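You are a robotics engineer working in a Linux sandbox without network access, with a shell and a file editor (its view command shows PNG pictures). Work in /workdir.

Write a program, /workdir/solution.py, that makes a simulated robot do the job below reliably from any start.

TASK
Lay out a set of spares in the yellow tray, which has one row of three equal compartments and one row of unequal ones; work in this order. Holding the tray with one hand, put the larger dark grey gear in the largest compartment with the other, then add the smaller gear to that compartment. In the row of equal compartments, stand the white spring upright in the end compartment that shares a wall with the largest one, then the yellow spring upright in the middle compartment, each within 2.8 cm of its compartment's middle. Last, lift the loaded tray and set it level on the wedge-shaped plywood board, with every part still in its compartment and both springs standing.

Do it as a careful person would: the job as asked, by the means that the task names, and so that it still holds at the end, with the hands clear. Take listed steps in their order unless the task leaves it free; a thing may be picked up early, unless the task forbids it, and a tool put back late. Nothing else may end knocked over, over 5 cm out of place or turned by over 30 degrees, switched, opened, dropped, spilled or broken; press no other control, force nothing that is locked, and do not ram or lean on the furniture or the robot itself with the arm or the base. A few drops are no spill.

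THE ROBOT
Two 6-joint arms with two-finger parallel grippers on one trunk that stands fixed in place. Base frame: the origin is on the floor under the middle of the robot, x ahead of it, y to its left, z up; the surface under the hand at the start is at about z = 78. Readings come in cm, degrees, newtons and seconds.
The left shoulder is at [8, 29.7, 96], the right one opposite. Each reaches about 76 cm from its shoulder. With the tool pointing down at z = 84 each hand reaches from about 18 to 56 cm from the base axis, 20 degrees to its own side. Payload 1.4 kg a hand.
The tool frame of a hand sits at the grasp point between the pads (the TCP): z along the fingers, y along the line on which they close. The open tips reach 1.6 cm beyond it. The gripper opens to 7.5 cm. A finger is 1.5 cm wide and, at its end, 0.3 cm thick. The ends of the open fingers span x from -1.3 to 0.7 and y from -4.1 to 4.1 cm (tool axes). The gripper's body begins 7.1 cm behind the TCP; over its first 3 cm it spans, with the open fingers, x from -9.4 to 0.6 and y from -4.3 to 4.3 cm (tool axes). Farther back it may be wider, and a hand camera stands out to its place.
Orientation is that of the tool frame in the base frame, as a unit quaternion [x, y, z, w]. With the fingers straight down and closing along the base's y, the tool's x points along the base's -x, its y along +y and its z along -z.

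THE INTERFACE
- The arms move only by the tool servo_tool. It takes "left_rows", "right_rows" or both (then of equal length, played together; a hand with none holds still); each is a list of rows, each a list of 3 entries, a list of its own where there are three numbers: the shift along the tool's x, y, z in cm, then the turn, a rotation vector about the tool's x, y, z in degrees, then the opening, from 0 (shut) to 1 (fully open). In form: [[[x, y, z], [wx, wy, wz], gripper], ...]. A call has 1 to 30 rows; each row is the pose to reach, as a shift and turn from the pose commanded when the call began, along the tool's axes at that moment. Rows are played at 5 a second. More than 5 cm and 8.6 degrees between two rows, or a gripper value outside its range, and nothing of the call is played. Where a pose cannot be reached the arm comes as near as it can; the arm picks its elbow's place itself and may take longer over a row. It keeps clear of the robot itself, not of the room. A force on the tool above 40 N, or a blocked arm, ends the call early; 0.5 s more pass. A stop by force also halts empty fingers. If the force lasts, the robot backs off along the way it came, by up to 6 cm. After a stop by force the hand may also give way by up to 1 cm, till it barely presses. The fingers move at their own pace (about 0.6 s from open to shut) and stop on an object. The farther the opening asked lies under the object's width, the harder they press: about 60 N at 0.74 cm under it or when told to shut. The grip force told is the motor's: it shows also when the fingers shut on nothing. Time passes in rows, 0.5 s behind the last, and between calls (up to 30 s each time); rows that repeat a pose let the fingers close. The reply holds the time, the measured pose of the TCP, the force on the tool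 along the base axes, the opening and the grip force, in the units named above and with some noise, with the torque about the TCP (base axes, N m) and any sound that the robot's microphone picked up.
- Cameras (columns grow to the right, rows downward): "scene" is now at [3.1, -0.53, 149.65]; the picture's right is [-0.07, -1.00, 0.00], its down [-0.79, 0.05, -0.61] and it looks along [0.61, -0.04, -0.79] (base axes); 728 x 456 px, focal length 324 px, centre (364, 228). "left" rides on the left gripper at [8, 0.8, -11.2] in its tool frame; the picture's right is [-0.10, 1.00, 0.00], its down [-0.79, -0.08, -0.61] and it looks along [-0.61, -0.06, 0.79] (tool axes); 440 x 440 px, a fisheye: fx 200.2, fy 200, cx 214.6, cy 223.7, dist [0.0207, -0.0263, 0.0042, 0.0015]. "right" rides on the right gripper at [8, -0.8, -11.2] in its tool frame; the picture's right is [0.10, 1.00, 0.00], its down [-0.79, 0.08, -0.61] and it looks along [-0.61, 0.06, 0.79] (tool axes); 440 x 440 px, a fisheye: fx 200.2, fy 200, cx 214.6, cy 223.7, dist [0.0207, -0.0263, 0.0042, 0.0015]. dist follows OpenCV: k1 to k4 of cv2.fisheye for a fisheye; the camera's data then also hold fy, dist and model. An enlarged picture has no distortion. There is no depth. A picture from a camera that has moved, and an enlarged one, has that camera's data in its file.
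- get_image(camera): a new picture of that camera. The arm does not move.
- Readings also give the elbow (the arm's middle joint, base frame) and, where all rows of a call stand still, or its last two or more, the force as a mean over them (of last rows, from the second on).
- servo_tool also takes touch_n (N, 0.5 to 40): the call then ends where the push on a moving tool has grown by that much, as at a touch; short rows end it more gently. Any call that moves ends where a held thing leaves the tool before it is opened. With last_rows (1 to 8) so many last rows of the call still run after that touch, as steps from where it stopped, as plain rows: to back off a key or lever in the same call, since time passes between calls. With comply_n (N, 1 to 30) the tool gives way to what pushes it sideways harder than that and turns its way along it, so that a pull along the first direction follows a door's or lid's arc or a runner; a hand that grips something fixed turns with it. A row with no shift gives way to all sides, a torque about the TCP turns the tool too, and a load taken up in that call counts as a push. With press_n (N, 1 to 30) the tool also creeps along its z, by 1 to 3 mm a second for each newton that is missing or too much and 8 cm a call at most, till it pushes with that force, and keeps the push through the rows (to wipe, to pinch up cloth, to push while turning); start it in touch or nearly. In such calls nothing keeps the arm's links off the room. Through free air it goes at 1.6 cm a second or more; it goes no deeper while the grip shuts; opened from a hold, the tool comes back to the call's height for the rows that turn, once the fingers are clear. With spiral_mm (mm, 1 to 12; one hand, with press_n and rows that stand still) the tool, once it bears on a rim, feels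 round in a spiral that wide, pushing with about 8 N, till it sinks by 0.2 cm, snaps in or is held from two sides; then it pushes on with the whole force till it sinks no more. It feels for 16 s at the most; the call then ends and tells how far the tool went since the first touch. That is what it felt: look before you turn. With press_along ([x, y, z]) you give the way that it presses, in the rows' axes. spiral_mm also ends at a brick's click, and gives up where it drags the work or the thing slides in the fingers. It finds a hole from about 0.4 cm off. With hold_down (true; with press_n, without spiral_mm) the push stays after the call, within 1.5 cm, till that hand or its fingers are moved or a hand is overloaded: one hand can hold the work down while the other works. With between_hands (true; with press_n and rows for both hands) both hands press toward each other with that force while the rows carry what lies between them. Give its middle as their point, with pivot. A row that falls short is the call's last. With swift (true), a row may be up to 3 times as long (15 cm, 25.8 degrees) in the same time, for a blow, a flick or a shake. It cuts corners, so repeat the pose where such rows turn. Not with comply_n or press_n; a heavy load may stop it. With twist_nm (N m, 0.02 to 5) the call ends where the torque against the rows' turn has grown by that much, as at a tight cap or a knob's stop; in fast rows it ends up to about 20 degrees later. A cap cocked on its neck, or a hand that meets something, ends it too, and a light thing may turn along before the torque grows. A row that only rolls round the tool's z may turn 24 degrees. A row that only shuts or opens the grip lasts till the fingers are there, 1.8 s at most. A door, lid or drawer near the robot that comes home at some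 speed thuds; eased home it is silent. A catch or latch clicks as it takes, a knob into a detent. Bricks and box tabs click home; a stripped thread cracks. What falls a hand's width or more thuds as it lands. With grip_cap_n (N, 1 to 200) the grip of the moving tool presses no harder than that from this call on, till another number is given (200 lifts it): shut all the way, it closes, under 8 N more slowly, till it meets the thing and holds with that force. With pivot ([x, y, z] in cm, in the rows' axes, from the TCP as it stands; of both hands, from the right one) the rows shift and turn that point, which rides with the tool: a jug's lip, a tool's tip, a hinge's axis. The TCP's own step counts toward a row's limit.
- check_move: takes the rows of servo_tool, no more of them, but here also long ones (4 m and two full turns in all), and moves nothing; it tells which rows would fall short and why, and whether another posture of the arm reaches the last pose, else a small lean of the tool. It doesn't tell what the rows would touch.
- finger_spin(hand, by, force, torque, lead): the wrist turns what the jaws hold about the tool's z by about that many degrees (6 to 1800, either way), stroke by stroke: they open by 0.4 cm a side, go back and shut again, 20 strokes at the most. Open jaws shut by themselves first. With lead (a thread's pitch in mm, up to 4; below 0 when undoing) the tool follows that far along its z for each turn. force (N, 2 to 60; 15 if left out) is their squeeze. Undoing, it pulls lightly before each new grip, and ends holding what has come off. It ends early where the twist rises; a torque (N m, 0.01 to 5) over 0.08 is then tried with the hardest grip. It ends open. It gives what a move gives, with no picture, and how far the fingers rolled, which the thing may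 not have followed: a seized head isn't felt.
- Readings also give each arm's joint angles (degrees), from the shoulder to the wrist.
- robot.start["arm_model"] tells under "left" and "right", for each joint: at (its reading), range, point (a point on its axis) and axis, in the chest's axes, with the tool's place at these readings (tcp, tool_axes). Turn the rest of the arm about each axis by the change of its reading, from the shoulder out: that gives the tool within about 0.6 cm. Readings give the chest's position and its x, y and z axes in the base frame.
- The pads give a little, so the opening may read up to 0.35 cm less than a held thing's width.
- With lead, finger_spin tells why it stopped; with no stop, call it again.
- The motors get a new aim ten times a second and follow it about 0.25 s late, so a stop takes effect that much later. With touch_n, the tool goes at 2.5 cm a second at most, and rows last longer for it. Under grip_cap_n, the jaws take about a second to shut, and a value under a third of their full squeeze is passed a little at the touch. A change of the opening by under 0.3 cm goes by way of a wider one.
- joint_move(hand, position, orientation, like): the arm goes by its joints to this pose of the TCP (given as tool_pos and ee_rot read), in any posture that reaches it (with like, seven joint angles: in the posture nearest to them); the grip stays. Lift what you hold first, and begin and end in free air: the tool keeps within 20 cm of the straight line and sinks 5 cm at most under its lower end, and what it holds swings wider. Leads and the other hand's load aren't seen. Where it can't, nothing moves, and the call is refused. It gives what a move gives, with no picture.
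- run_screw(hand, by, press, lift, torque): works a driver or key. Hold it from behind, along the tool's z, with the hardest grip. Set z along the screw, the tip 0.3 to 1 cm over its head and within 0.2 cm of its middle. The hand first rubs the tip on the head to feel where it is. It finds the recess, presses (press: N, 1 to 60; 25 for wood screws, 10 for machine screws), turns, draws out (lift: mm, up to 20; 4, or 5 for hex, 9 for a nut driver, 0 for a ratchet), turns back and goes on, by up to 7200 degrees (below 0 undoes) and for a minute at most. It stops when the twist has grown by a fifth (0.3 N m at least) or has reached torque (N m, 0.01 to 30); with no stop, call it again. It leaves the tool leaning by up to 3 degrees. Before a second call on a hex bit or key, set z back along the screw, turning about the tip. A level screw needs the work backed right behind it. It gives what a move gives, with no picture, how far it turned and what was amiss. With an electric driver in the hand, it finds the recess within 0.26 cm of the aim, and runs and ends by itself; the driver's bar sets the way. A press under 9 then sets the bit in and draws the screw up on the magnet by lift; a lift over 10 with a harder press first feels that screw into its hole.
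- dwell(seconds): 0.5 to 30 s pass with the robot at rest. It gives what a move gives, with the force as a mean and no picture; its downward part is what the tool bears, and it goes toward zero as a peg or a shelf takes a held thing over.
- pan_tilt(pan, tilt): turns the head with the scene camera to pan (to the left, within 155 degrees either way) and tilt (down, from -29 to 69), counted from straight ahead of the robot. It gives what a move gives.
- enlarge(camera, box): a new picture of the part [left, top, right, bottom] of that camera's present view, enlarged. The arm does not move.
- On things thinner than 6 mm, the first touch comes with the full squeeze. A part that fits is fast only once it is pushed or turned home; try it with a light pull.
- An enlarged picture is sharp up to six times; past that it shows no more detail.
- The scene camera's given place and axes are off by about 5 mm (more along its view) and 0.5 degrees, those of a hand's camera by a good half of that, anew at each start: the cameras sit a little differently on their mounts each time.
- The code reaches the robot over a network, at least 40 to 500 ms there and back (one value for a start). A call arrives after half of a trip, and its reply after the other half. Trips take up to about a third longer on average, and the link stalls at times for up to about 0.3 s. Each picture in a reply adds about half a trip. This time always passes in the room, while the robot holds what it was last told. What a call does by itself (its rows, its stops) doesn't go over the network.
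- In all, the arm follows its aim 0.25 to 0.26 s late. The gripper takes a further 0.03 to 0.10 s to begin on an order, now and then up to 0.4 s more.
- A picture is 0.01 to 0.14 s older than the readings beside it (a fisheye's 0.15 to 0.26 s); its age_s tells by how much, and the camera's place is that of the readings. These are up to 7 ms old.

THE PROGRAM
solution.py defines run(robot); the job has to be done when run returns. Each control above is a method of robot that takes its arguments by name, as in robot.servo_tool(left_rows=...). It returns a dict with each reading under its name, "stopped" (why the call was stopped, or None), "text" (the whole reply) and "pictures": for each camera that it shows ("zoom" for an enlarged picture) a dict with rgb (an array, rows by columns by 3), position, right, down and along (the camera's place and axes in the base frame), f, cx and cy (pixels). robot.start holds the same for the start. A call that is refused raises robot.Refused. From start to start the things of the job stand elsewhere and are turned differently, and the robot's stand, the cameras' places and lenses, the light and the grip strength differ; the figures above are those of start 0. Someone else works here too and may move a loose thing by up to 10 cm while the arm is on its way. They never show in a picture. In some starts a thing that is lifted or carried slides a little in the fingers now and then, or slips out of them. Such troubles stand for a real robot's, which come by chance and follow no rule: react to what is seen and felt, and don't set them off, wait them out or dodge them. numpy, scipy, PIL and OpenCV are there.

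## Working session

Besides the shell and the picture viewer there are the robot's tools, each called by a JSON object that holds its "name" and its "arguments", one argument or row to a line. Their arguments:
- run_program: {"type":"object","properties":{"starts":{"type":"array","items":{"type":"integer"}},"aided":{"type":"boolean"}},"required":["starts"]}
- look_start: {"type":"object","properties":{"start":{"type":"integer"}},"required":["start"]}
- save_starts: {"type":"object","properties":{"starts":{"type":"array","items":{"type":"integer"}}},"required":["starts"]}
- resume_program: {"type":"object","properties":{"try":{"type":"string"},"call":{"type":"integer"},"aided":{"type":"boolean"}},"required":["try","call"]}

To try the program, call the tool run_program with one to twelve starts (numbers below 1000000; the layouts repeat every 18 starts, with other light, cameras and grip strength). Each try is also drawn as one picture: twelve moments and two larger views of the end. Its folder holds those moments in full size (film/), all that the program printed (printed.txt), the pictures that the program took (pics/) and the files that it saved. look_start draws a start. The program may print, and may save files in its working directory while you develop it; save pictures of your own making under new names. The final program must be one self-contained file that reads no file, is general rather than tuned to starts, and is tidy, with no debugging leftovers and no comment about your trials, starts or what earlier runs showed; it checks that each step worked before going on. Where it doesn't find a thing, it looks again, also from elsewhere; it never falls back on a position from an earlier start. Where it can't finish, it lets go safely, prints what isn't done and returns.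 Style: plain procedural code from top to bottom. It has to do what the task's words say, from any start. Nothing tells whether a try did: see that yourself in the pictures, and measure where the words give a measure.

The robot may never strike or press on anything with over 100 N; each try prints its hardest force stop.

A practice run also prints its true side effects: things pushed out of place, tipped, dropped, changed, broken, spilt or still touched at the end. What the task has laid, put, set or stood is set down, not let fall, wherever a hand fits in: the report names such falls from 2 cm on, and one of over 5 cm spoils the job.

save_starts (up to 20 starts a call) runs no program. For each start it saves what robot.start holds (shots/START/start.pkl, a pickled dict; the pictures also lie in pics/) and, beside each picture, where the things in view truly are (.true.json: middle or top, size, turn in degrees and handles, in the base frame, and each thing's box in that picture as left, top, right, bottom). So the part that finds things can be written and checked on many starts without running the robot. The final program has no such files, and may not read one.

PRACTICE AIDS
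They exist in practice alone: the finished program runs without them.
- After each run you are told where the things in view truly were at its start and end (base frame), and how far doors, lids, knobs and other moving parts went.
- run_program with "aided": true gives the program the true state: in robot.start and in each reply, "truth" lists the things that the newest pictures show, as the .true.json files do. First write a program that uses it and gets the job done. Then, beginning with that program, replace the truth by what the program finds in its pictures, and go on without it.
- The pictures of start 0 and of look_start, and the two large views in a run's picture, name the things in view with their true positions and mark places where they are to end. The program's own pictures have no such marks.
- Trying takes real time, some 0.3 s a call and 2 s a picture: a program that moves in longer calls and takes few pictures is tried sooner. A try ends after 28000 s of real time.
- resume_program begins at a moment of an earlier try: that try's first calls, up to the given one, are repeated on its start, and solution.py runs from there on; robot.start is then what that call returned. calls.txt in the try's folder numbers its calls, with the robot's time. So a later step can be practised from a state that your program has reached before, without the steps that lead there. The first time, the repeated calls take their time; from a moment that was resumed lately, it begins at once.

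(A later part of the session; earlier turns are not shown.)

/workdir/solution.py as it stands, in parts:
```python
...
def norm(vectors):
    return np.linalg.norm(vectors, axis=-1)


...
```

```bash
cd /workdir && sed -n 1420,1870p solution.py
```

```text
    spots, costs = bench_spots(world, [name])
    azimuths = azimuth_of(left, spots)
    angles = [(0, 45)] if lean else lattice((-30, 0, 30), (15, 30))
    grips = np.array([tool_pose(spot + [0, 0, 2], azimuth + by, tilt)
                      for spot, azimuth in zip(spots, azimuths) for by, tilt in angles])
    alone = dict(world, right=dict(world["right"], claim=None))
    taking = np.minimum(pose_costs(world, left, grips, 4.5, [name], 0.5, 1.5),
                        pose_costs(alone, left, grips, 4.5, [name], 0.5, 1.5) + 1.5)
    costs += 2 * taking.reshape(len(spots), -1).min(1) + norm(spots - world["parts"][name][:3, 3]) / 40
    yaws = np.array((0, -85, 85) if lean else (0,))
    goals = [resting(name, spot, azimuth + yaw, lean) for spot, azimuth in zip(spots, azimuths) for yaw in yaws]
    return cheapest(goals, np.add.outer(costs, abs(yaws) / 40).ravel(), len(spots))


def pinches():
    """Poses of a hand that pinches one of the walls, in the tray's frame."""
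    poses = []
    for x, y, along, draft in PINCH_PLACES:
        wall = frame([x, y, PINCH_HEIGHT], turn([0, 0, along]) @ turn([draft, 0, 0]))
        poses += [wall @ tool_pose([0, 0, 0], way, tilt, FINGERTIP) for way in (0, 180) for tilt in (8, 20, 31, 41)]
    return np.array(poses)


def work_costs(world, trays):
    """For each pose of the tray, how awkward it is for the left hand to fill it while the right one holds it.

    Also gives the right hand's pose for each.
    """
    left, right = world["left"], world["right"]

    def over_cell(name, height, tilts, short=0.0):
        middle = np.r_[PARTS[name]["cell"].mean(0), height]
        return np.array([tool_pose(middle, *angles, short) for angles in lattice(range(0, 360, 30), tilts)])

    drops = over_cell(GEARS[0], 0.7, (10, 20, 30), FINGERTIP)
    drop_costs = 1.5 * strain(wall_room(apply_each(drops, hand_points(3.0))) + 0.2, 1.2)
    drop_costs += 2 * norm(drops[:, :2, 2]) ** 2
    hold_costs = strain(norm(pinches()[:, :2, 3] - drops[0, :2, 3]) - 8, 1)
    drops, holds = trays[:, None] @ drops, trays[:, None] @ pinches()
    rest = sum(reach_costs(left, trays[:, None] @ over_cell(name, 4, (20, 30))).min(1) / 2 for name in SPRINGS)
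    rest += (trays[:, 1, 3] / 20) ** 2
    bounds = rest + (drop_costs + reach_costs(left, drops)).min(1) + (hold_costs + reach_costs(right, holds)).min(1)
    costs, chosen, ignore = np.full(len(trays), np.inf), holds[:, 0].copy(), ["tray", *GEARS] + load_of(world)
    for i in cheapest(range(len(trays)), bounds, 120)[0]:
        there = dict(world, tray=trays[i])
        dropping = drop_costs + pose_costs(there, left, drops[i], 3.0, ignore, 0.3, 1.2)
        holding = hold_costs + pose_costs(there, right, holds[i], PINCH_OPENING, ignore, 0.3, 1.2)
        (drop, dropping), (hold, holding) = cheapest(drops[i], dropping, 12), cheapest(holds[i], holding, 30)
        if len(drop) and len(hold):
            gaps = np.min([arm_gaps(left, raised(drop, by), right, hold) for by in (0, HOVER)], 0)
            pairs = dropping[:, None] + holding + 2 * strain(gaps - 0.3, 3.3)
            costs[i], chosen[i] = pairs.min() + rest[i], hold[pairs.min(0).argmin()]
    return costs, chosen


def stations(world):
    """Poses in which the tray can stand free on the bench between the arms, with costs."""
    grid = lattice(world["edge"] + np.arange(8, 24, 3), span(20, 4), range(0, 360, 20))
    trays = np.array([level_frame(*entry) for entry in grid])
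    points = apply_each(trays, tray_points())
    costs = strain(room(world, points + [0, 0, 0.5], ["tray"] + load_of(world)).min(1) - 1.2, 2.5)
    behind = room(world, points + [3, 0, 0.5], ["tray", "clutter"] + load_of(world)).min(1)
    costs += 2 * strain(behind + 3, 6)  # a part close behind the tray is hard to get at
    costs += strain(outside_board(world["board"], points).min(1) - 0.8, 1) / 2
    costs += strain(points[..., 0].min(1) - world["edge"] + 1, 2) / 2
    return trays[np.isfinite(costs)], costs[np.isfinite(costs)]


def board_stations(world):
    """Poses of the tray over the widest part of the board, costing more the more of it overhangs."""
    corners = world["board"]
    trays = np.array([level_frame(*board_middle(corners), yaw, BENCH + BOARD_THICKNESS) for yaw in range(0, 360, 10)])
    points = apply_each(trays, tray_points())
    costs = strain(room(world, points, ["tray"] + load_of(world)).min(1) - 0.3, 1.5)
    costs += 2 * strain(-outside_board(corners, apply_each(trays, LOADED_MIDDLE[None]))[:, 0] - 1.5, 2.5)
    overhang = np.maximum(outside_board(corners, points), 0).mean(1)
    return trays, costs + overhang - overhang.min()


def plan_tray_move(world, trays, stop_costs, goal_costs, worth):
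    """The next move of the tray toward the best of these poses, if all told it costs less than worth.

    The way may lead over other poses, where the tray is set down and gripped anew. Gives the arm, its pinch in the
    tray's frame and the pose to go to, or None.
    """
    arms, grips, now = [world[hand] for hand in SIDE], pinches(), world["tray"]
    ignore = ["tray"] + load_of(world)
    levers = TRAY_MOVE_COST + (norm(grips[:, :2, 3]) / 12) ** 2 + norm(grips[:, :2, 2]) ** 4
    ends = np.array([reach_costs(arm, trays[:, None] @ grips) for arm in arms]) + stop_costs[:, None] / 2
    remaining = goal_costs
    for _ in range(2):
        onward = (ends + remaining[:, None]).min(1, keepdims=True) + levers
        remaining = np.minimum(goal_costs, (ends + onward).min((0, 2)) + 0.5)
    starts = np.array([pose_costs(world, arm, now @ grips, PINCH_OPENING, ["tray"], 0.25, 1.2) for arm in arms])
    effort = np.array([apart(now, tray) for tray in trays]) @ [0.01, 0.001]
    costs = (starts + levers)[:, None] + ends + (remaining + effort + stop_costs / 2)[:, None]
    best = worth, None
    for a, t, g in zip(*np.unravel_index(np.argsort(costs, None)[:150], costs.shape)):
        if costs[a, t, g] + 0.3 >= best[0]:
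            break
        end = trays[t] @ grips[g]
        cost = costs[a, t, g] + strain(room(world, apply(end, hand_points(PINCH_OPENING)), ignore).min() - 0.5, 1)
        if cost < best[0]:
            lifted = [raised(tray, BENCH + TRAY_LIFT - tray[2, 3]) @ grips[g] for tray in (now, trays[t])]
            laden = dict(arms[a], opening=PINCH_OPENING, holds="tray", in_hand=np.linalg.inv(grips[g]))
            cost += plan_route(world, laden, *lifted)[0]
        best = min(best, (cost, (arms[a], grips[g], trays[t])), key=lambda option: option[0])
    return best[1]


# ---------------------------------------------------------------- steps

def way_to(world, arm, end):
    path = plan_route(world, arm, hand_pose(arm), end)[1]
    if path is None:
        raise Mishap(f"the {arm['hand']} hand has no free way")
    return path


def park(world, arm):
    """Take an empty hand out to its own side, clear of the bench and of the head camera's view."""
    if not arm["parked"]:
        start, end = hand_pose(arm), drawn_in(arm, AHEAD)
        if start[2, 3] < BENCH + PARK_HEIGHT - 3:
            path = plan_route(world, arm, start, end)[1] if "clutter" in world else None
            follow(world, arm, route(arm, start, end, PARK_HEIGHT - 5) if path is None else path, 16)
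        swing(world, arm, ASIDE)
        arm["parked"] = True


def travel(world, arm, end, speed=14.0):
    """Take a hand to a pose. An idle other hand makes way first."""
    if not other_arm(world, arm)["holds"]:
        park(world, other_arm(world, arm))
    if arm["parked"]:
        swing(world, arm, AHEAD)
    follow(world, arm, way_to(world, arm, end), speed)


def hover(world, arm, pose, speed=14.0):
    """Bring a hand over a pose. Should the step fail, other poses will be preferred."""
    world["aim"] = pose
    travel(world, arm, raised(pose, HOVER), speed)


def sight_in(world, arm):
    """Over bare bench, measure where a hand's fingertips lie before its camera and where the hand is on the map."""
    spots, _ = bench_spots(world)
    poses = np.array([tool_pose(spot, azimuth_of(arm, spot), 10) for spot in spots])
    behind_tips = bare_bench(world, apply_each(poses, lattice([-0.8], (-6.6, 6.6), [0]))).min(1)
    poses = poses @ frame([5.5, 0, -10.5])
    costs = 2 * strain(behind_tips, 4) + reach_costs(arm, poses) + abs(azimuth_of(arm, spots)) / 200
    for least in (0.72, 0.66, 0.6, 0.5):
        arm["opening"] = FULL_OPEN
        travel(world, arm, poses[costs.argmin()])
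        zoom = picture_from(world["robot"].enlarge(camera=arm["hand"], box=TIP_BOX), "zoom")
        offset, score = fingertip_offset(zoom, arm["read"], arm["width"])
        if score > least:
            arm["tip_offset"] = offset + [0, 0, 0.11]
            hand_look(world, arm)
            return
        costs += norm(spots - spots[costs.argmin()]) < 8
    raise Mishap(f"the {arm['hand']} fingertips do not show")


def search_by_hand(world):
    """Look for missing parts with the hands' cameras: over the tray, behind it and along the bench."""
    points = [world["tray"][:3, 3] + [beyond, 0, 0] for beyond in (0, 9)]
    points += list(lattice([world["edge"] + 16], (0, 22, -22, 44, -44), [BENCH]))
    for point in points:
        arm = world["left" if point[1] > 0 else "right"]
        poses = np.array([tool_pose(point + [-back, 0, 14], azimuth_of(arm, point) + by, tilt)
                          for back, by, tilt in lattice(range(-6, 19, 3), (-70, 0, 70), (-15, 0))])
        cameras = apply_each(poses, HAND_CAMERA[None])[:, 0]
        costs = reach_costs(arm, poses) + norm(cameras[:, :2] - point[:2]) / 4
        if missing_parts(world) and np.isfinite(costs.min()):
            arm["opening"] = FULL_OPEN
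            travel(world, arm, poses[costs.argmin()])
            picture = hand_close_up(world, arm, hand_look(world, arm), point, 14)
            find_parts(world, [picture], picture, {})
    if missing_parts(world):
        raise Unseen(f"the {missing_parts(world)[0]} is not in sight")


def come_down(world, arm, locate):
    """Bring the hovering hand down to the pose that locate() finds, and give that pose.

    The joints stick in short moves, so after a miss the hand goes up again and aims off by a share of it.
    """
    allowance = np.zeros(3)
    for tolerance, share in ((0.35, 0.25), (0.45, 0.7), (0.5, 0.7), (0.6, 0)):
        target = locate()
        if joint_room(arm, joints_at(arm, target)) < -2:
            break
        move(world, arm, raised(target, HOVER - 0.4))
        move(world, arm, shifted(target, allowance), 4)
        target = locate()
        miss = target[:3, 3] - hand_pose(arm)[:3, 3]
        if norm(miss[:2]) < tolerance + 0.1 and miss[2] > -tolerance:
            return target
        allowance += np.clip(share * miss, -0.4, 0.4)
        move(world, arm, raised(hand_pose(arm), HOVER))
    raise Mishap(f"the {arm['hand']} hand does not get down to its place")


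def pick_up(world, arm, name, grip, in_hand):
    """Grip a part where the hand camera shows it, check the grip by its width, and lift it."""
    def locate():
        look_at_part(world, arm, name)
        seen = world["parts"][name]
        target = shifted(grip, seen[:3, 3] - part[:3, 3])
        cramped = room(world, apply(target, hand_points(arm["opening"])), [name]).min() < -0.3
        if cramped or abs(seen[:3, 2] @ part[:3, 2]) < 0.87:
            raise Misjudged(f"the {name} does not lie as it seemed to")
        return target

    part = world["parts"][name]
    arm["opening"] = jaw_width(world, name, part[:3, 3])
    hover(world, arm, grip)
    grip = come_down(world, arm, locate)
    set_fingers(world, arm, 0, PART_GRIP)
    if arm["width"] < LEAST_PART:
        raise Mishap(f"the fingers missed the {name}")
    if arm["width"] > 2 * PARTS[name]["radius"] + 0.3:
        raise Mishap(f"the fingers hold more than the {name}")
    short = np.minimum(grip[:3, 3] - hand_pose(arm)[:3, 3], [np.inf, np.inf, 0.1]) @ grip[:3, :3]
    arm["holds"], arm["in_hand"] = name, shifted(in_hand, short * [1, 0, 1])
    world["earlier"][name] = world["parts"].pop(name)
    move(world, arm, raised(grip, HOVER + 0.4))


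def let_go(world, arm, opening):
    """Open the fingers and take them straight up and away."""
    set_fingers(world, arm, opening)
    arm["holds"] = arm["claim"] = None
    move(world, arm, raised(hand_pose(arm), HOVER + 0.3), 4)


def set_down(world, arm, goals, goal_costs):
    """Set the held part down in the best of these poses, and see that it is there."""
    name = arm["holds"]
    cost, drop = plan_drop(world, arm, name, arm["in_hand"], goals, goal_costs)
    if not np.isfinite(cost):
        raise Mishap(f"there is no room to set the {name} down")
    hover(world, arm, drop, 10)
    picture = hand_look(world, arm)
    if outside_tray(world["tray"], goals[0][:3, 3]) < 0:
        drop = see_tray(world, picture) @ drop
    come_down(world, arm, lambda: raised(drop, -0.1))
    if arm["width"] < LEAST_PART:
        raise Mishap(f"the {name} has slipped out")
    part = drop @ arm["in_hand"]
    world["parts"][name] = resting(name, np.r_[part[:2, 3], floor_under(world, part[:3, 3])]) if name in GEARS else part
    let_go(world, arm, jaw_width(world, name, part[:3, 3]))
    look_at_part(world, arm, name)


def transfer(world, arms, name, goals, goal_costs, worth=np.inf):
    """Take a part to one of these poses with the better of the arms, if that costs less than worth."""
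    for _ in range(3):
        plans = [plan_transfer(world, arm, name, goals, goal_costs) for arm in arms]
        (cost, grip, in_hand), arm = min(zip(plans, arms), key=lambda option: option[0][0])
        if cost >= worth:
            break
        with suppress(Misjudged):
            pick_up(world, arm, name, grip, in_hand)
            set_down(world, arm, goals, goal_costs)
            return True
    return False


def grip_tray(world, arm, pinch):
    """Pinch one of the tray's walls, and measure how the tray then lies in the fingers."""
    def locate():
        see_tray(world, hand_look(world, arm))
        return world["tray"] @ pinch

    arm["opening"] = PINCH_OPENING
    hover(world, arm, world["tray"] @ pinch)
    come_down(world, arm, locate)
    set_fingers(world, arm, 0)
    if arm["width"] < LEAST_WALL:
        raise Mishap("the fingers missed the tray's wall")
    see_tray(world, hand_look(world, arm), 0.3)
    arm.update(holds="tray", claim=hand_pose(arm), in_hand=np.linalg.inv(hand_pose(arm)) @ world["tray"])


def carrying(arm, tray, height):
    """The pose of the hand that holds the tray level, at a height over the bench."""
    return level_frame(*tray[:2, 3], yaw_of(tray), BENCH + height) @ np.linalg.inv(arm["in_hand"])


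def move_tray(world, arm, pinch, goal):
    """Carry the tray to a pose in short legs, levelling it anew after each, as it may slide in the fingers."""
    grip_tray(world, arm, pinch)
    for height in (1.5, TRAY_LIFT, TRAY_LIFT):
        move(world, arm, carrying(arm, world["tray"], height), 3)
        see_held_tray(world, arm)
    trays = way_to(world, arm, carrying(arm, goal, TRAY_LIFT)) @ arm["in_hand"]
    for leg in np.array_split(trays[1:], 1 + int(np.dot(apart(world["tray"], goal), (1 / 12, 1 / 120)))):
        path = [carrying(arm, tray, max(tray[2, 3] - BENCH, TRAY_LIFT)) for tray in leg]
        follow(world, arm, [hand_pose(arm)] + path, 7)
        see_held_tray(world, arm)
    floor, board = goal[2, 3] - BENCH, world["board"]
    world["board"] = refit_board([head_look(world, np.r_[board.mean(0), BENCH], 800)], board)
    if floor > 0 and world["board"] is not board:
        raise Mishap("the board has been moved")
    move(world, arm, carrying(arm, goal, floor + 0.8), 3)
    see_held_tray(world, arm)
    for _ in range(3):
        if (hand_pose(arm) @ arm["in_hand"])[2, 3] > goal[2, 3] + 0.2:
            move(world, arm, carrying(arm, goal, floor - 0.15), 1.5)
    put_tray(world, goal)
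    let_go(world, arm, PINCH_OPENING)
    see_tray(world, hand_look(world, arm))


def bring_tray(world, anyway=False):
    """Stand the tray where both hands can work on it, unless it is well enough placed."""
    trays, stop_costs = stations(world)
    goal_costs = work_costs(world, trays)[0]
    for forced in (anyway, False, False, False):
        worth = np.inf if forced else work_costs(world, world["tray"][None])[0][0]
        plan = plan_tray_move(world, trays, stop_costs, goal_costs, worth)
        if plan is None:
            break
        move_tray(world, *plan)


def make_handy(world, name):
    """Stand a part where the left hand can take it well. Failing that, lay it there, or take the tray away from it."""
    left, right = world["left"], world["right"]
    standing, lying = handy_goals(world, name, 0), handy_goals(world, name, -90)
    options = ([] if upright(world["parts"][name]) else [(*standing, 7), (*lying, np.inf)]) + [(*standing, np.inf)]
    claim, right["claim"] = right["claim"], None
    if not any(transfer(world, [left, right], name, *option) for option in options):
        if 0 < outside_tray(world["tray"], world["parts"][name][:3, 3]) < 5:
            bring_tray(world, anyway=True)
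        raise Mishap(f"neither hand could take the {name}")
    right["claim"] = claim


def put_in_gears(world):
    """The right hand holds the tray while the left one puts the gears in."""
    left, right = world["left"], world["right"]
    names = [name for name in GEARS if not in_place(world, name)]
    if not names:
        return
    bring_tray(world)
    costs, holds = work_costs(world, world["tray"][None])
    if not np.isfinite(costs[0]):
        raise Mishap("the hands cannot both get at the tray")
    right["claim"] = holds[0]
    for name in names:
        for worth in (4.5, np.inf, np.inf):
            if plan_transfer(world, left, name, *cell_goals(world, name))[0] < worth:
                break
            make_handy(world, name)
    grip_tray(world, right, np.linalg.inv(world["tray"]) @ holds[0])
    for name in names:
        if not transfer(world, [left], name, *cell_goals(world, name)) or not in_place(world, name):
            raise Mishap(f"the {name} did not get into its compartment")
    park(world, left)
    let_go(world, right, PINCH_OPENING)


def stand_spring(world, name):
    """Stand a spring in its compartment. One that has fallen over is first stood up on the bench."""
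    arms = [world[hand] for hand in SIDE]
    for worth in (5, 6, 7, 8, np.inf):
        standing = upright(world["parts"][name])
        if in_place(world, name):
            break
        if (standing or worth > 6) and transfer(world, arms, name, *cell_goals(world, name), worth):
            break
        if standing and worth > 5:
            bring_tray(world)
        else:
            make_handy(world, name)
    if not in_place(world, name):
        raise Mishap(f"the {name} did not get into its compartment")


def deliver_tray(world):
    """Lift the tray onto the board, turning it on the bench first if no one grip can do that."""
    for stops_left in (2, 1, 0):
        (trays, stop_costs), (goals, goal_costs) = stations(world), board_stations(world)
        stop_costs = stop_costs + (2 - stops_left) * TRAY_MOVE_COST
        plan = plan_tray_move(world, np.concatenate([trays, goals]), np.r_[stop_costs, np.zeros(len(goals))],
                              np.r_[np.full(len(trays), np.inf), goal_costs], np.inf)
        if plan is None:
            raise Mishap("no hand can take the tray to the board")
        move_tray(world, *plan)
        if on_board(world):
            return


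def put_down_here(world, arm):
    """Lower what the hand holds till it touches, and let go."""
    points = apply(hand_pose(arm), held_points(arm))
    floor = BENCH + BOARD_THICKNESS * (outside_board(world["board"], points) < 0)
    move(world, arm, raised(hand_pose(arm), (floor - points[:, 2]).max()), 2)
    let_go(world, arm, arm["width"] + 1.2)


def clear_hands(world):
    """Set down what the hands hold, let go and take both arms out of the way."""
    for arm in sorted((world[hand] for hand in SIDE), key=lambda arm: arm["holds"] == "tray"):
        if arm["holds"] in PARTS and arm["width"] > LEAST_PART:
            spots, costs = bench_spots(world)
            goals = [resting(arm["holds"], spot) for spot in spots]
            with suppress(Mishap):
                set_down(world, arm, *cheapest(goals, costs + norm(spots - hand_pose(arm)[:3, 3]) / 20, 80))
        if arm["holds"] and arm["width"] > LEAST_WALL:
            with suppress(Mishap):
                put_down_here(world, arm)
        if hand_pose(arm)[2, 3] < BENCH + TRAVEL_HEIGHT - 1:
            let_go(world, arm, arm["opening"] or arm["width"] + 1.0)
        arm["holds"] = arm["claim"] = None
        park(world, arm)


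def run(robot):
    """Work in rounds: clear the hands, look at everything, and do in order what is still undone."""
    world = dict(robot=robot, head_fix=np.eye(4), parts={}, earlier={}, aim=np.eye(4), failed=[])
    world.update({hand: new_arm(robot.start, hand) for hand in SIDE})
    turn_head(world, 0)
    for rounds_left in range(ROUNDS, -1, -1):
        try:
            clear_hands(world)
            survey(world)
            if not undone(world) or not rounds_left:
                break
            for hand in SIDE:
                if world[hand]["tip_offset"] is None:
                    sight_in(world, world[hand])
            search_by_hand(world)
            if not undone(world):
                break
            put_in_gears(world)
            for name in SPRINGS:
                stand_spring(world, name)
            deliver_tray(world)
        except (Mishap, robot.Refused) as mishap:
            print(f"Looking again, as {mishap}.")
            world["failed"].append(world["aim"])
            if isinstance(mishap, Unseen):
                turn_head(world, (0, 12, -12)[rounds_left % 3])
    with suppress(Mishap, robot.Refused):
        clear_hands(world)
    print("Not done: " + "; ".join(undone(world)) if undone(world) else "Done: the loaded tray stands on the board.")
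```

{"name": "run_program", "arguments": {
  "starts": [60,61,62,63,64,65,66,67,1004,2021,3040,4013]
}}

```text
start 60: the program ran to its end; ended at 445 s after 257 calls; force stops 0; side effects: none; picture: runs/024_start60/film.png
truly, at the start (base frame, cm): pinion gear middle [37.8, 6.1, 78.7], turned -97.0 degrees; parts tray middle [45.3, 26.1, 79.5], turned 28.0 degrees; parts tray large compartment top [50.3, 25.1, 78.2], turned 28.0 degrees; pinion gear middle [38.2, 53.6, 78.7], turned 40.0 degrees; shock spring middle [55.6, 44.8, 80.2], turned 2.0 degrees; parts tray top [45.3, 26.1, 78.4], turned 28.0 degrees; shock spring middle [49.6, 44.3, 80.2], turned 171.0 degrees; plywood offcut middle [50.3, -13.4, 78.4], turned -154.0 degrees; insulating tape middle [46.0, 57.9, 78.9], turned -90.0 degrees; hex driver middle [75.3, -37.0, 79.2], turned -2.0 degrees; hex driver middle [75.0, -40.2, 79.2], turned 1.0 degrees; hex driver middle [74.7, -43.4, 79.2], turned 4.0 degrees; wheel wrench middle [71.0, -51.0, 79.3], turned -6.0 degrees; rear left wheel nut middle [75.0, -12.6, 88.0], turned -90.0 degrees; rear left wheel middle [77.2, -12.6, 88.0], turned -90.0 degrees; rear left tyre warmer middle [77.2, -12.6, 87.9], turned -90.0 degrees
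truly, at the end (base frame, cm): pinion gear middle [48.3, -6.6, 79.9], turned -128.0 degrees; parts tray middle [49.6, -13.2, 80.3], turned 130.0 degrees; parts tray large compartment top [49.6, -8.1, 79.0], turned 130.0 degrees; pinion gear middle [51.6, -9.8, 79.9], turned -29.0 degrees; shock spring middle [44.0, -11.4, 81.4], turned -15.0 degrees; parts tray top [49.6, -13.2, 79.2], turned 130.0 degrees; shock spring middle [47.4, -15.4, 81.4], turned 127.0 degrees; plywood offcut middle [50.3, -13.4, 78.4], turned -154.0 degrees; insulating tape middle [46.0, 57.9, 78.9], turned -90.0 degrees; marker pen middle [42.0, -83.0, 78.9], turned -70.0 degrees
truly, parts that move: front left steering knuckle turns from -18 (shut) to 18 (open) degrees: 0 at the start, 0 to 0 on the way, 0 at the end; motor fan rotor turns from 0 (shut) to 360 (open) degrees: 0 at the start, 0 to 0 on the way, 0 at the end; front left body pad turns from -12 (shut) to 12 (open) degrees: -0 at the start, -0 to -0 on the way, -0 at the end; front left wheel hub turns from 0 (shut) to 360 (open) degrees: -0 at the start, -0 to -0 on the way, -0 at the end; rear left wheel hub turns from 0 (shut) to 360 (open) degrees: 0 at the start, 0 to 0 on the way, 0 at the end; rear left body pad turns from -12 (shut) to 12 (open) degrees: -0 at the start, -0 to -0 on the way, -0 at the end
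Looking again, as the larger gear has slipped out.
Done: the loaded tray stands on the board.

start 61: the program ran to its end; ended at 365 s after 225 calls; force stops 0; side effects: none; picture: runs/024_start61/film.png
truly, at the start (base frame, cm): pinion gear middle [46.6, -2.3, 78.7], turned -65.0 degrees; parts tray middle [57.5, 0.9, 79.5], turned -80.0 degrees; parts tray large compartment top [55.0, -3.5, 78.2], turned -80.0 degrees; pinion gear middle [52.6, 23.3, 78.7], turned -171.0 degrees; shock spring middle [52.5, 34.5, 80.2], turned 178.0 degrees; parts tray top [57.5, 0.9, 78.4], turned -80.0 degrees; shock spring middle [49.7, 18.1, 80.2], turned -29.0 degrees; plywood offcut middle [42.7, -29.9, 78.4], turned -137.0 degrees; insulating tape middle [46.0, 42.3, 78.9], turned -90.0 degrees
truly, at the end (base frame, cm): pinion gear middle [38.6, -24.3, 79.9], turned -13.0 degrees; parts tray middle [42.3, -29.8, 80.3], turned 151.0 degrees; parts tray large compartment top [40.4, -25.1, 79.0], turned 151.0 degrees; pinion gear middle [42.5, -26.4, 79.9], turned 170.0 degrees; shock spring middle [36.5, -30.3, 81.4], turned 141.0 degrees; parts tray top [42.3, -29.8, 79.2], turned 151.0 degrees; shock spring middle [40.7, -32.7, 81.4], turned -100.0 degrees; plywood offcut middle [42.7, -29.9, 78.4], turned -137.0 degrees; insulating tape middle [46.0, 42.3, 78.9], turned -90.0 degrees; marker pen middle [42.0, -88.0, 78.9], turned -70.0 degrees
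truly, parts that move: front left steering knuckle turns from -18 (shut) to 18 (open) degrees: 0 at the start, 0 to 0 on the way, 0 at the end; motor fan rotor turns from 0 (shut) to 360 (open) degrees: 0 at the start, 0 to 0 on the way, 0 at the end; front left wheel hub turns from 0 (shut) to 360 (open) degrees: -0 at the start, -0 to -0 on the way, -0 at the end; rear left wheel hub turns from 0 (shut) to 360 (open) degrees: 0 at the start, 0 to 0 on the way, 0 at the end; front left body pad turns from -12 (shut) to 12 (open) degrees: -0 at the start, -0 to -0 on the way, -0 at the end; left battery strap turns from 0 (shut) to 100 (open) degrees: -0 at the start, -0 to -0 on the way, -0 at the end
Done: the loaded tray stands on the board.

start 62: the program ran to its end; ended at 350 s after 193 calls; force stops 0; side effects: none; picture: runs/024_start62/film.png
truly, at the start (base frame, cm): pinion gear middle [37.4, -0.7, 78.7], turned 151.0 degrees; parts tray middle [51.2, 10.2, 79.5], turned -153.0 degrees; parts tray large compartment top [46.3, 11.2, 78.2], turned -153.0 degrees; pinion gear middle [44.8, 27.1, 78.7], turned 115.0 degrees; shock spring middle [45.4, 31.5, 80.2], turned 16.0 degrees; parts tray top [51.2, 10.2, 78.4], turned -153.0 degrees; shock spring middle [39.4, 41.8, 80.2], turned -63.0 degrees; plywood offcut middle [43.3, -20.2, 78.4], turned -135.0 degrees; insulating tape middle [46.0, 47.2, 78.9], turned -90.0 degrees
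truly, at the end (base frame, cm): pinion gear middle [44.3, -16.5, 79.9], turned -173.0 degrees; parts tray middle [42.8, -20.6, 80.3], turned 130.0 degrees; parts tray large compartment top [42.8, -15.6, 79.0], turned 130.0 degrees; pinion gear middle [41.3, -13.9, 79.9], turned 125.0 degrees; shock spring middle [37.0, -18.8, 81.4], turned -20.0 degrees; parts tray top [42.8, -20.6, 79.2], turned 130.0 degrees; shock spring middle [40.0, -22.5, 81.4], turned -111.0 degrees; plywood offcut middle [43.3, -20.2, 78.4], turned -135.0 degrees; insulating tape middle [46.0, 47.2, 78.9], turned -90.0 degrees; marker pen middle [42.0, -88.0, 78.9], turned -70.0 degrees
truly, parts that move: front left steering knuckle turns from -18 (shut) to 18 (open) degrees: 0 at the start, 0 to 0 on the way, 0 at the end; rear left body pad turns from -12 (shut) to 12 (open) degrees: -0 at the start, -0 to -0 on the way, -0 at the end; motor fan rotor turns from 0 (shut) to 360 (open) degrees: 0 at the start, 0 to 0 on the way, 0 at the end; rear left wheel hub turns from 0 (shut) to 360 (open) degrees: 0 at the start, 0 to 0 on the way, 0 at the end; front left wheel hub turns from 0 (shut) to 360 (open) degrees: -0 at the start, -0 to -0 on the way, -0 at the end; left battery strap turns from 0 (shut) to 100 (open) degrees: -0 at the start, -0 to -0 on the way, -0 at the end
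Done: the loaded tray stands on the board.

start 63: the program ran to its end; ended at 325 s after 192 calls; force stops 0; side effects: none; picture: runs/024_start63/film.png
truly, at the start (base frame, cm): pinion gear middle [63.2, -12.6, 78.7], turned 128.0 degrees; parts tray middle [57.3, 7.1, 79.5], turned 154.0 degrees; parts tray large compartment top [55.2, 11.7, 78.2], turned 154.0 degrees; pinion gear middle [57.8, 22.7, 78.7], turned 109.0 degrees; shock spring middle [53.8, 32.3, 80.2], turned 122.0 degrees; parts tray top [57.3, 7.1, 78.4], turned 154.0 degrees; shock spring middle [43.7, 10.6, 80.2], turned -140.0 degrees; plywood offcut middle [55.5, -27.7, 78.4], turned 119.0 degrees; insulating tape middle [56.0, 39.4, 78.9], turned -90.0 degrees
truly, at the end (base frame, cm): pinion gear middle [61.1, -24.3, 79.9], turned 50.0 degrees; parts tray middle [55.1, -26.9, 80.3], turned 50.0 degrees; parts tray large compartment top [60.1, -26.0, 79.0], turned 50.0 degrees; pinion gear middle [58.1, -27.2, 79.9], turned -31.0 degrees; shock spring middle [55.8, -21.1, 81.4], turned 1.0 degrees; parts tray top [55.1, -26.9, 79.2], turned 50.0 degrees; shock spring middle [52.7, -25.0, 81.4], turned 119.0 degrees; plywood offcut middle [55.5, -27.7, 78.4], turned 119.0 degrees
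truly, parts that move: front left wheel hub turns from 0 (shut) to 360 (open) degrees: -0 at the start, -0 to -0 on the way, -0 at the end; front left steering knuckle turns from -18 (shut) to 18 (open) degrees: 0 at the start, 0 to 0 on the way, 0 at the end; motor fan rotor turns from 0 (shut) to 360 (open) degrees: 0 at the start, 0 to 0 on the way, 0 at the end; left battery strap turns from 0 (shut) to 100 (open) degrees: -0 at the start, -0 to -0 on the way, -0 at the end; rear left body pad turns from -12 (shut) to 12 (open) degrees: -0 at the start, -0 to -0 on the way, -0 at the end; front left body pad turns from -12 (shut) to 12 (open) degrees: -0 at the start, -0 to -0 on the way, -0 at the end; rear left wheel hub turns from 0 (shut) to 360 (open) degrees: 0 at the start, 0 to 0 on the way, 0 at the end
Done: the loaded tray stands on the board.

start 64: the program ran to its end; ended at 298 s after 174 calls; force stops 0; side effects: none; picture: runs/024_start64/film.png
truly, at the start (base frame, cm): pinion gear middle [34.6, 0.8, 78.7], turned -52.0 degrees; parts tray middle [49.5, 8.8, 79.5], turned 70.0 degrees; parts tray large compartment top [53.9, 11.3, 78.2], turned 70.0 degrees; pinion gear middle [56.0, 52.2, 78.7], turned -161.0 degrees; shock spring middle [44.3, 33.4, 80.2], turned 63.0 degrees; parts tray top [49.5, 8.8, 78.4], turned 70.0 degrees; shock spring middle [38.2, 33.5, 80.2], turned -30.0 degrees; plywood offcut middle [50.4, -12.9, 78.4], turned -70.0 degrees; insulating tape middle [46.0, 57.8, 78.9], turned -90.0 degrees
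truly, at the end (base frame, cm): pinion gear middle [55.1, -12.9, 79.9], turned -61.0 degrees; parts tray middle [50.4, -13.4, 80.3], turned 61.0 degrees; parts tray large compartment top [55.1, -11.6, 79.0], turned 61.0 degrees; pinion gear middle [54.1, -9.8, 79.9], turned 139.0 degrees; shock spring middle [50.3, -7.2, 81.4], turned 97.0 degrees; parts tray top [50.4, -13.4, 79.2], turned 61.0 degrees; shock spring middle [47.6, -12.1, 81.4], turned -141.0 degrees; plywood offcut middle [50.4, -12.9, 78.4], turned -70.0 degrees; insulating tape middle [46.0, 57.8, 78.9], turned -90.0 degrees; marker pen middle [42.0, -83.0, 78.9], turned -70.0 degrees
truly, parts that move: motor fan rotor turns from 0 (shut) to 360 (open) degrees: 0 at the start, 0 to 0 on the way, 0 at the end; front left steering knuckle turns from -18 (shut) to 18 (open) degrees: 0 at the start, 0 to 0 on the way, 0 at the end; rear left body pad turns from -12 (shut) to 12 (open) degrees: -0 at the start, -0 to -0 on the way, -0 at the end; front left wheel hub turns from 0 (shut) to 360 (open) degrees: -0 at the start, -0 to -0 on the way, -0 at the end; front left body pad turns from -12 (shut) to 12 (open) degrees: -0 at the start, -0 to -0 on the way, -0 at the end; rear left wheel hub turns from 0 (shut) to 360 (open) degrees: 0 at the start, 0 to 0 on the way, 0 at the end
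Done: the loaded tray stands on the board.

start 65: the program ran to its end; ended at 430 s after 269 calls; force stops 0; side effects: none; picture: runs/024_start65/film.png
truly, at the start (base frame, cm): pinion gear middle [39.7, -4.1, 78.7], turned -92.0 degrees; parts tray middle [59.0, 5.0, 79.5], turned -46.0 degrees; parts tray large compartment top [59.4, 0.0, 78.2], turned -46.0 degrees; pinion gear middle [57.9, 20.7, 78.7], turned -25.0 degrees; shock spring middle [54.7, 32.4, 80.2], turned 20.0 degrees; parts tray top [59.0, 5.0, 78.4], turned -46.0 degrees; shock spring middle [53.1, 28.2, 80.2], turned -140.0 degrees; plywood offcut middle [49.6, -28.1, 78.4], turned -119.0 degrees; insulating tape middle [51.0, 42.4, 78.9], turned -90.0 degrees
truly, at the end (base frame, cm): pinion gear middle [45.5, -22.8, 79.9], turned -79.0 degrees; parts tray middle [49.2, -28.4, 80.3], turned 151.0 degrees; parts tray large compartment top [47.3, -23.7, 79.0], turned 151.0 degrees; pinion gear middle [49.5, -25.2, 79.9], turned -45.0 degrees; shock spring middle [43.1, -28.7, 81.4], turned -15.0 degrees; parts tray top [49.2, -28.4, 79.2], turned 151.0 degrees; shock spring middle [47.9, -31.4, 81.4], turned -156.0 degrees; plywood offcut middle [49.6, -28.1, 78.4], turned -119.0 degrees
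truly, parts that move: left battery strap turns from 0 (shut) to 100 (open) degrees: -0 at the start, -0 to -0 on the way, -0 at the end; front left steering knuckle turns from -18 (shut) to 18 (open) degrees: 0 at the start, 0 to 0 on the way, 0 at the end; motor fan rotor turns from 0 (shut) to 360 (open) degrees: 0 at the start, 0 to 0 on the way, 0 at the end; front left wheel hub turns from 0 (shut) to 360 (open) degrees: -0 at the start, -0 to -0 on the way, -0 at the end; rear left wheel hub turns from 0 (shut) to 360 (open) degrees: 0 at the start, 0 to 0 on the way, 0 at the end; front left body pad turns from -12 (shut) to 12 (open) degrees: -0 at the start, -0 to -0 on the way, -0 at the end; rear left body pad turns from -12 (shut) to 12 (open) degrees: -0 at the start, -0 to -0 on the way, -0 at the end
Looking again, as the tray is not where it should be.
Done: the loaded tray stands on the board.

start 66: the program ran to its end; ended at 418 s after 253 calls; force stops 0; side effects: none; picture: runs/024_start66/film.png
truly, at the start (base frame, cm): pinion gear middle [44.5, -16.6, 78.7], turned -11.0 degrees; parts tray middle [59.4, -3.2, 79.5], turned 23.0 degrees; parts tray large compartment top [64.2, -4.7, 78.2], turned 23.0 degrees; pinion gear middle [50.7, 14.8, 78.7], turned -104.0 degrees; shock spring middle [50.8, 19.2, 80.2], turned -149.0 degrees; parts tray top [59.4, -3.2, 78.4], turned 23.0 degrees; shock spring middle [40.9, 24.2, 80.2], turned -63.0 degrees; plywood offcut middle [46.3, -35.8, 78.4], turned -178.0 degrees; insulating tape middle [51.0, 32.2, 78.9], turned -90.0 degrees
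truly, at the end (base frame, cm): pinion gear middle [46.5, -29.4, 79.9], turned -27.0 degrees; parts tray middle [45.6, -35.9, 80.3], turned 110.0 degrees; parts tray large compartment top [47.3, -31.1, 79.0], turned 110.0 degrees; pinion gear middle [48.2, -33.1, 79.9], turned 136.0 degrees; shock spring middle [40.8, -32.2, 81.4], turned 167.0 degrees; parts tray top [45.6, -35.9, 79.2], turned 110.0 degrees; shock spring middle [42.6, -37.2, 81.4], turned -116.0 degrees; plywood offcut middle [46.3, -35.8, 78.4], turned -178.0 degrees
truly, parts that move: front left steering knuckle turns from -18 (shut) to 18 (open) degrees: 0 at the start, 0 to 0 on the way, 0 at the end; motor fan rotor turns from 0 (shut) to 360 (open) degrees: 0 at the start, 0 to 0 on the way, 0 at the end; rear left body pad turns from -12 (shut) to 12 (open) degrees: -0 at the start, -0 to -0 on the way, -0 at the end; front left wheel hub turns from 0 (shut) to 360 (open) degrees: -0 at the start, -0 to -0 on the way, -0 at the end; left battery strap turns from 0 (shut) to 100 (open) degrees: -0 at the start, -0 to -0 on the way, -0 at the end; rear left wheel hub turns from 0 (shut) to 360 (open) degrees: 0 at the start, 0 to 0 on the way, 0 at the end
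Looking again, as the tray is not where it should be.
Done: the loaded tray stands on the board.

start 67: the program ran to its end; ended at 420 s after 255 calls; force stops 0; side effects: none; picture: runs/024_start67/film.png
truly, at the start (base frame, cm): pinion gear middle [60.4, -15.5, 78.7], turned 126.0 degrees; parts tray middle [60.0, 4.8, 79.5], turned 179.0 degrees; parts tray large compartment top [56.1, 8.0, 78.2], turned 179.0 degrees; pinion gear middle [44.4, 14.9, 78.7], turned -58.0 degrees; shock spring middle [54.2, 15.1, 80.2], turned -55.0 degrees; parts tray top [60.0, 4.8, 78.4], turned 179.0 degrees; shock spring middle [48.9, 16.2, 80.2], turned 133.0 degrees; plywood offcut middle [55.0, -31.9, 78.4], turned 3.0 degrees; insulating tape middle [52.1, 38.0, 78.9], turned -90.0 degrees
truly, at the end (base frame, cm): pinion gear middle [54.1, -25.2, 79.9], turned 133.0 degrees; parts tray middle [55.5, -31.6, 80.3], turned 130.0 degrees; parts tray large compartment top [55.5, -26.6, 79.0], turned 130.0 degrees; pinion gear middle [56.1, -27.6, 79.9], turned -125.0 degrees; shock spring middle [49.8, -29.8, 81.4], turned -72.0 degrees; parts tray top [55.5, -31.6, 79.2], turned 130.0 degrees; shock spring middle [53.0, -33.7, 81.4], turned 118.0 degrees; plywood offcut middle [55.0, -31.9, 78.4], turned 3.0 degrees
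truly, parts that move: rear left body pad turns from -12 (shut) to 12 (open) degrees: -0 at the start, -0 to -0 on the way, -0 at the end; motor fan rotor turns from 0 (shut) to 360 (open) degrees: 0 at the start, 0 to 0 on the way, 0 at the end; front left steering knuckle turns from -18 (shut) to 18 (open) degrees: 0 at the start, 0 to 0 on the way, 0 at the end; front left wheel hub turns from 0 (shut) to 360 (open) degrees: -0 at the start, -0 to -0 on the way, -0 at the end; left battery strap turns from 0 (shut) to 100 (open) degrees: -0 at the start, -0 to -0 on the way, -0 at the end; rear left wheel hub turns from 0 (shut) to 360 (open) degrees: 0 at the start, 0 to 0 on the way, 0 at the end
Looking again, as the smaller gear has slipped out.
Done: the loaded tray stands on the board.

start 1004: the program ran to its end; ended at 372 s after 213 calls; force stops 0; side effects: none; picture: runs/024_start1004/film.png
truly, at the start (base frame, cm): pinion gear middle [46.0, -7.6, 78.7], turned -90.0 degrees; parts tray middle [52.1, 4.0, 79.5], turned 18.0 degrees; parts tray large compartment top [56.8, 2.2, 78.2], turned 18.0 degrees; pinion gear middle [54.2, 33.6, 78.7], turned -26.0 degrees; shock spring middle [61.1, 32.5, 80.2], turned -100.0 degrees; parts tray top [52.1, 4.0, 78.4], turned 18.0 degrees; shock spring middle [45.9, 17.7, 80.2], turned -136.0 degrees; plywood offcut middle [43.0, -33.2, 78.4], turned 1.0 degrees; insulating tape middle [51.0, 42.6, 78.9], turned -90.0 degrees
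truly, at the end (base frame, cm): pinion gear middle [42.0, -26.1, 79.9], turned -77.0 degrees; parts tray middle [43.5, -32.5, 80.3], turned 132.0 degrees; parts tray large compartment top [43.3, -27.4, 79.0], turned 132.0 degrees; pinion gear middle [44.7, -29.3, 79.9], turned -84.0 degrees; shock spring middle [37.8, -30.9, 81.4], turned -153.0 degrees; parts tray top [43.5, -32.5, 79.2], turned 132.0 degrees; shock spring middle [41.3, -34.7, 81.4], turned -152.0 degrees; plywood offcut middle [43.1, -33.2, 78.4], turned 1.0 degrees
truly, parts that move: front left steering knuckle turns from -18 (shut) to 18 (open) degrees: 0 at the start, 0 to 0 on the way, 0 at the end; motor fan rotor turns from 0 (shut) to 360 (open) degrees: 0 at the start, 0 to 0 on the way, 0 at the end; front left wheel hub turns from 0 (shut) to 360 (open) degrees: -0 at the start, -0 to -0 on the way, -0 at the end; rear left wheel hub turns from 0 (shut) to 360 (open) degrees: 0 at the start, 0 to 0 on the way, 0 at the end; front left body pad turns from -12 (shut) to 12 (open) degrees: -0 at the start, -0 to -0 on the way, -0 at the end; rear left body pad turns from -12 (shut) to 12 (open) degrees: -0 at the start, -0 to -0 on the way, -0 at the end; left battery strap turns from 0 (shut) to 100 (open) degrees: -0 at the start, -0 to -0 on the way, -0 at the end
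Done: the loaded tray stands on the board.

start 2021: the program ran to its end; ended at 369 s after 226 calls; force stops 0; side effects: none; picture: runs/024_start2021/film.png
truly, at the start (base frame, cm): pinion gear middle [51.0, -15.0, 78.7], turned -90.0 degrees; parts tray middle [53.8, -2.5, 79.5], turned 22.0 degrees; parts tray large compartment top [58.6, -4.1, 78.2], turned 22.0 degrees; pinion gear middle [62.4, 36.0, 78.7], turned 128.0 degrees; shock spring middle [54.9, 13.2, 80.2], turned -54.0 degrees; parts tray top [53.8, -2.5, 78.4], turned 22.0 degrees; shock spring middle [46.8, 27.0, 80.2], turned 51.0 degrees; plywood offcut middle [58.0, -34.5, 78.4], turned 158.0 degrees; insulating tape middle [56.0, 35.3, 78.9], turned -90.0 degrees
truly, at the end (base frame, cm): pinion gear middle [60.3, -28.5, 79.9], turned -117.0 degrees; parts tray middle [57.2, -34.3, 80.3], turned 90.0 degrees; parts tray large compartment top [60.4, -30.4, 79.0], turned 90.0 degrees; pinion gear middle [60.3, -32.5, 79.9], turned 44.0 degrees; shock spring middle [54.1, -29.1, 81.4], turned -104.0 degrees; parts tray top [57.2, -34.3, 79.2], turned 90.0 degrees; shock spring middle [54.0, -34.7, 81.4], turned -24.0 degrees; plywood offcut middle [58.0, -34.5, 78.4], turned 158.0 degrees
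truly, parts that move: motor fan rotor turns from 0 (shut) to 360 (open) degrees: 0 at the start, 0 to 0 on the way, 0 at the end; front left steering knuckle turns from -18 (shut) to 18 (open) degrees: 0 at the start, 0 to 0 on the way, 0 at the end; rear left wheel hub turns from 0 (shut) to 360 (open) degrees: 0 at the start, 0 to 0 on the way, 0 at the end; rear left body pad turns from -12 (shut) to 12 (open) degrees: -0 at the start, -0 to -0 on the way, -0 at the end; left battery strap turns from 0 (shut) to 100 (open) degrees: -0 at the start, -0 to -0 on the way, -0 at the end
Done: the loaded tray stands on the board.

start 3040: the program ran to its end; ended at 294 s after 188 calls; force stops 0; side effects: none; picture: runs/024_start3040/film.png
truly, at the start (base frame, cm): pinion gear middle [37.3, -19.0, 78.7], turned -57.0 degrees; parts tray middle [45.5, 2.4, 79.5], turned 132.0 degrees; parts tray large compartment top [45.3, 7.4, 78.2], turned 132.0 degrees; shock spring middle [55.7, 20.3, 80.2], turned 141.0 degrees; parts tray top [45.5, 2.4, 78.4], turned 132.0 degrees; shock spring middle [45.5, 16.0, 80.2], turned -78.0 degrees; plywood offcut middle [52.9, -33.4, 78.4], turned -171.0 degrees; insulating tape middle [46.0, 37.4, 78.9], turned -90.0 degrees
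truly, at the end (base frame, cm): pinion gear middle [53.4, -27.4, 79.9], turned -60.0 degrees; parts tray middle [52.4, -33.6, 80.3], turned 110.0 degrees; parts tray large compartment top [54.1, -28.8, 79.0], turned 110.0 degrees; pinion gear middle [55.6, -31.1, 79.9], turned -57.0 degrees; shock spring middle [47.6, -29.8, 81.4], turned 84.0 degrees; parts tray top [52.4, -33.6, 79.2], turned 110.0 degrees; shock spring middle [49.5, -35.0, 81.4], turned -127.0 degrees; plywood offcut middle [52.9, -33.4, 78.4], turned -171.0 degrees; marker pen middle [42.0, -83.0, 78.9], turned -70.0 degrees; insulating tape middle [46.0, 37.4, 78.9], turned -90.0 degrees
truly, parts that move: rear left body pad turns from -12 (shut) to 12 (open) degrees: -0 at the start, -0 to -0 on the way, -0 at the end; motor fan rotor turns from 0 (shut) to 360 (open) degrees: 0 at the start, 0 to 0 on the way, 0 at the end; front left steering knuckle turns from -18 (shut) to 18 (open) degrees: 0 at the start, 0 to 0 on the way, 0 at the end; left battery strap turns from 0 (shut) to 100 (open) degrees: -0 at the start, -0 to -0 on the way, -0 at the end; front left wheel hub turns from 0 (shut) to 360 (open) degrees: -0 at the start, -0 to -0 on the way, -0 at the end; front left body pad turns from -12 (shut) to 12 (open) degrees: -0 at the start, -0 to -0 on the way, -0 at the end; rear left wheel hub turns from 0 (shut) to 360 (open) degrees: 0 at the start, 0 to 0 on the way, 0 at the end
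Done: the loaded tray stands on the board.

start 4013: the program ran to its end; ended at 400 s after 210 calls; force stops 0; side effects: none; picture: runs/024_start4013/film.png
truly, at the start (base frame, cm): pinion gear middle [55.4, -1.4, 78.7], turned -86.0 degrees; parts tray middle [43.0, 16.0, 79.5], turned 5.0 degrees; parts tray large compartment top [47.1, 13.1, 78.2], turned 5.0 degrees; pinion gear middle [59.3, 34.4, 78.7], turned -153.0 degrees; shock spring middle [55.1, 35.2, 80.2], turned 31.0 degrees; parts tray top [43.0, 16.0, 78.4], turned 5.0 degrees; shock spring middle [53.4, 30.4, 80.2], turned 48.0 degrees; plywood offcut middle [46.6, -26.3, 78.4], turned -7.0 degrees; insulating tape middle [46.0, 45.1, 78.9], turned -90.0 degrees
truly, at the end (base frame, cm): pinion gear middle [45.6, -19.9, 79.9], turned -103.0 degrees; parts tray middle [47.0, -26.2, 80.3], turned 130.0 degrees; parts tray large compartment top [46.9, -21.2, 79.0], turned 130.0 degrees; pinion gear middle [48.4, -23.3, 79.9], turned 166.0 degrees; shock spring middle [41.3, -24.5, 81.4], turned -35.0 degrees; parts tray top [47.0, -26.2, 79.2], turned 130.0 degrees; shock spring middle [44.6, -28.6, 81.4], turned 13.0 degrees; plywood offcut middle [46.6, -26.3, 78.4], turned -7.0 degrees; insulating tape middle [46.0, 45.1, 78.9], turned -90.0 degrees; marker pen middle [42.0, -88.0, 78.9], turned -70.0 degrees
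truly, parts that move: front left steering knuckle turns from -18 (shut) to 18 (open) degrees: 0 at the start, 0 to 0 on the way, 0 at the end; motor fan rotor turns from 0 (shut) to 360 (open) degrees: 0 at the start, 0 to 0 on the way, 0 at the end; front left body pad turns from -12 (shut) to 12 (open) degrees: -0 at the start, -0 to -0 on the way, -0 at the end; rear left wheel hub turns from 0 (shut) to 360 (open) degrees: 0 at the start, 0 to 0 on the way, 0 at the end; front left wheel hub turns from 0 (shut) to 360 (open) degrees: -0 at the start, -0 to -0 on the way, -0 at the end; left battery strap turns from 0 (shut) to 100 (open) degrees: -0 at the start, -0 to -0 on the way, -0 at the end; rear left body pad turns from -12 (shut) to 12 (open) degrees: -0 at the start, -0 to -0 on the way, -0 at the end
Done: the loaded tray stands on the board.
```

```bash
cd /workdir && cat > chk024.py <<'EOF'
import numpy as np, glob, cv2
# start: tray(x,y,z,yaw), gear1, gear2, spring1, spring2, board
D={60:((49.6,-13.2,80.3,130),(48.3,-6.6),(51.6,-9.8),(44.0,-11.4),(47.4,-15.4),(50.3,-13.4)),
61:((42.3,-29.8,80.3,151),(38.6,-24.3),(42.5,-26.4),(36.5,-30.3),(40.7,-32.7),(42.7,-29.9)),
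62:((42.8,-20.6,80.3,130),(44.3,-16.5),(41.3,-13.9),(37.0,-18.8),(40.0,-22.5),(43.3,-20.2)),
63:((55.1,-26.9,80.3,50),(61.1,-24.3),(58.1,-27.2),(55.8,-21.1),(52.7,-25.0),(55.5,-27.7)),
64:((50.4,-13.4,80.3,61),(55.1,-12.9),(54.1,-9.8),(50.3,-7.2),(47.6,-12.1),(50.4,-12.9)),
65:((49.2,-28.4,80.3,151),(45.5,-22.8),(49.5,-25.2),(43.1,-28.7),(47.9,-31.4),(49.6,-28.1)),
66:((45.6,-35.9,80.3,110),(46.5,-29.4),(48.2,-33.1),(40.8,-32.2),(42.6,-37.2),(46.3,-35.8)),
67:((55.5,-31.6,80.3,130),(54.1,-25.2),(56.1,-27.6),(49.8,-29.8),(53.0,-33.7),(55.0,-31.9)),
1004:((43.5,-32.5,80.3,132),(42.0,-26.1),(44.7,-29.3),(37.8,-30.9),(41.3,-34.7),(43.1,-33.2)),
2021:((57.2,-34.3,80.3,90),(60.3,-28.5),(60.3,-32.5),(54.1,-29.1),(54.0,-34.7),(58.0,-34.5)),
3040:((52.4,-33.6,80.3,110),(53.4,-27.4),(55.6,-31.1),(47.6,-29.8),(49.5,-35.0),(52.9,-33.4)),
4013:((47.0,-26.2,80.3,130),(45.6,-19.9),(48.4,-23.3),(41.3,-24.5),(44.6,-28.6),(46.6,-26.3))}
tiles=[]
for s,(T,g1,g2,s1,s2,B) in D.items():
    a=np.radians(T[3]);R=np.array([[np.cos(a),np.sin(a)],[-np.sin(a),np.cos(a)]])
    f=lambda p:R@(np.array(p)-T[:2])
    ins=lambda p:0.2<p[0]<7.8 and -6.2<p[1]<-0.1
    print(s,'gears in largest:',ins(f(g1)),ins(f(g2)),' spring off middle: %.1f %.1f'%(np.linalg.norm(f(s1)-(5.25,3.15)),np.linalg.norm(f(s2)-(0,3.15))),' tray off board middle %.1f'%np.linalg.norm(np.array(T[:2])-B))
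    im=cv2.imread(sorted(glob.glob(f'runs/024_start{s}/pics/*_zoom.png'))[-1])[:,110:620]
    im=cv2.resize(im,(382,342),interpolation=cv2.INTER_AREA);cv2.putText(im,str(s),(5,22),0,0.7,(0,0,255),2);tiles.append(im)
cv2.imwrite('v/ends024.png',np.vstack([np.hstack(tiles[i:i+4]) for i in (0,4,8)]))
EOF
python3 chk024.py; cmp solution.py runs/024_start60/solution.py && echo same
```

```text
60 gears in largest: True True  spring off middle: 0.3 0.3  tray off board middle 0.7
61 gears in largest: True True  spring off middle: 0.4 0.2  tray off board middle 0.4
62 gears in largest: True True  spring off middle: 0.2 0.4  tray off board middle 0.6
63 gears in largest: True True  spring off middle: 0.4 0.1  tray off board middle 0.9
64 gears in largest: True True  spring off middle: 0.1 0.2  tray off board middle 0.5
65 gears in largest: True True  spring off middle: 0.1 0.3  tray off board middle 0.5
66 gears in largest: True True  spring off middle: 0.2 0.2  tray off board middle 0.7
67 gears in largest: True True  spring off middle: 0.2 0.1  tray off board middle 0.6
1004 gears in largest: True True  spring off middle: 0.2 0.2  tray off board middle 0.8
2021 gears in largest: True True  spring off middle: 0.1 0.4  tray off board middle 0.8
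3040 gears in largest: True True  spring off middle: 0.1 0.3  tray off board middle 0.5
4013 gears in largest: True True  spring off middle: 0.3 0.4  tray off board middle 0.4
same
```

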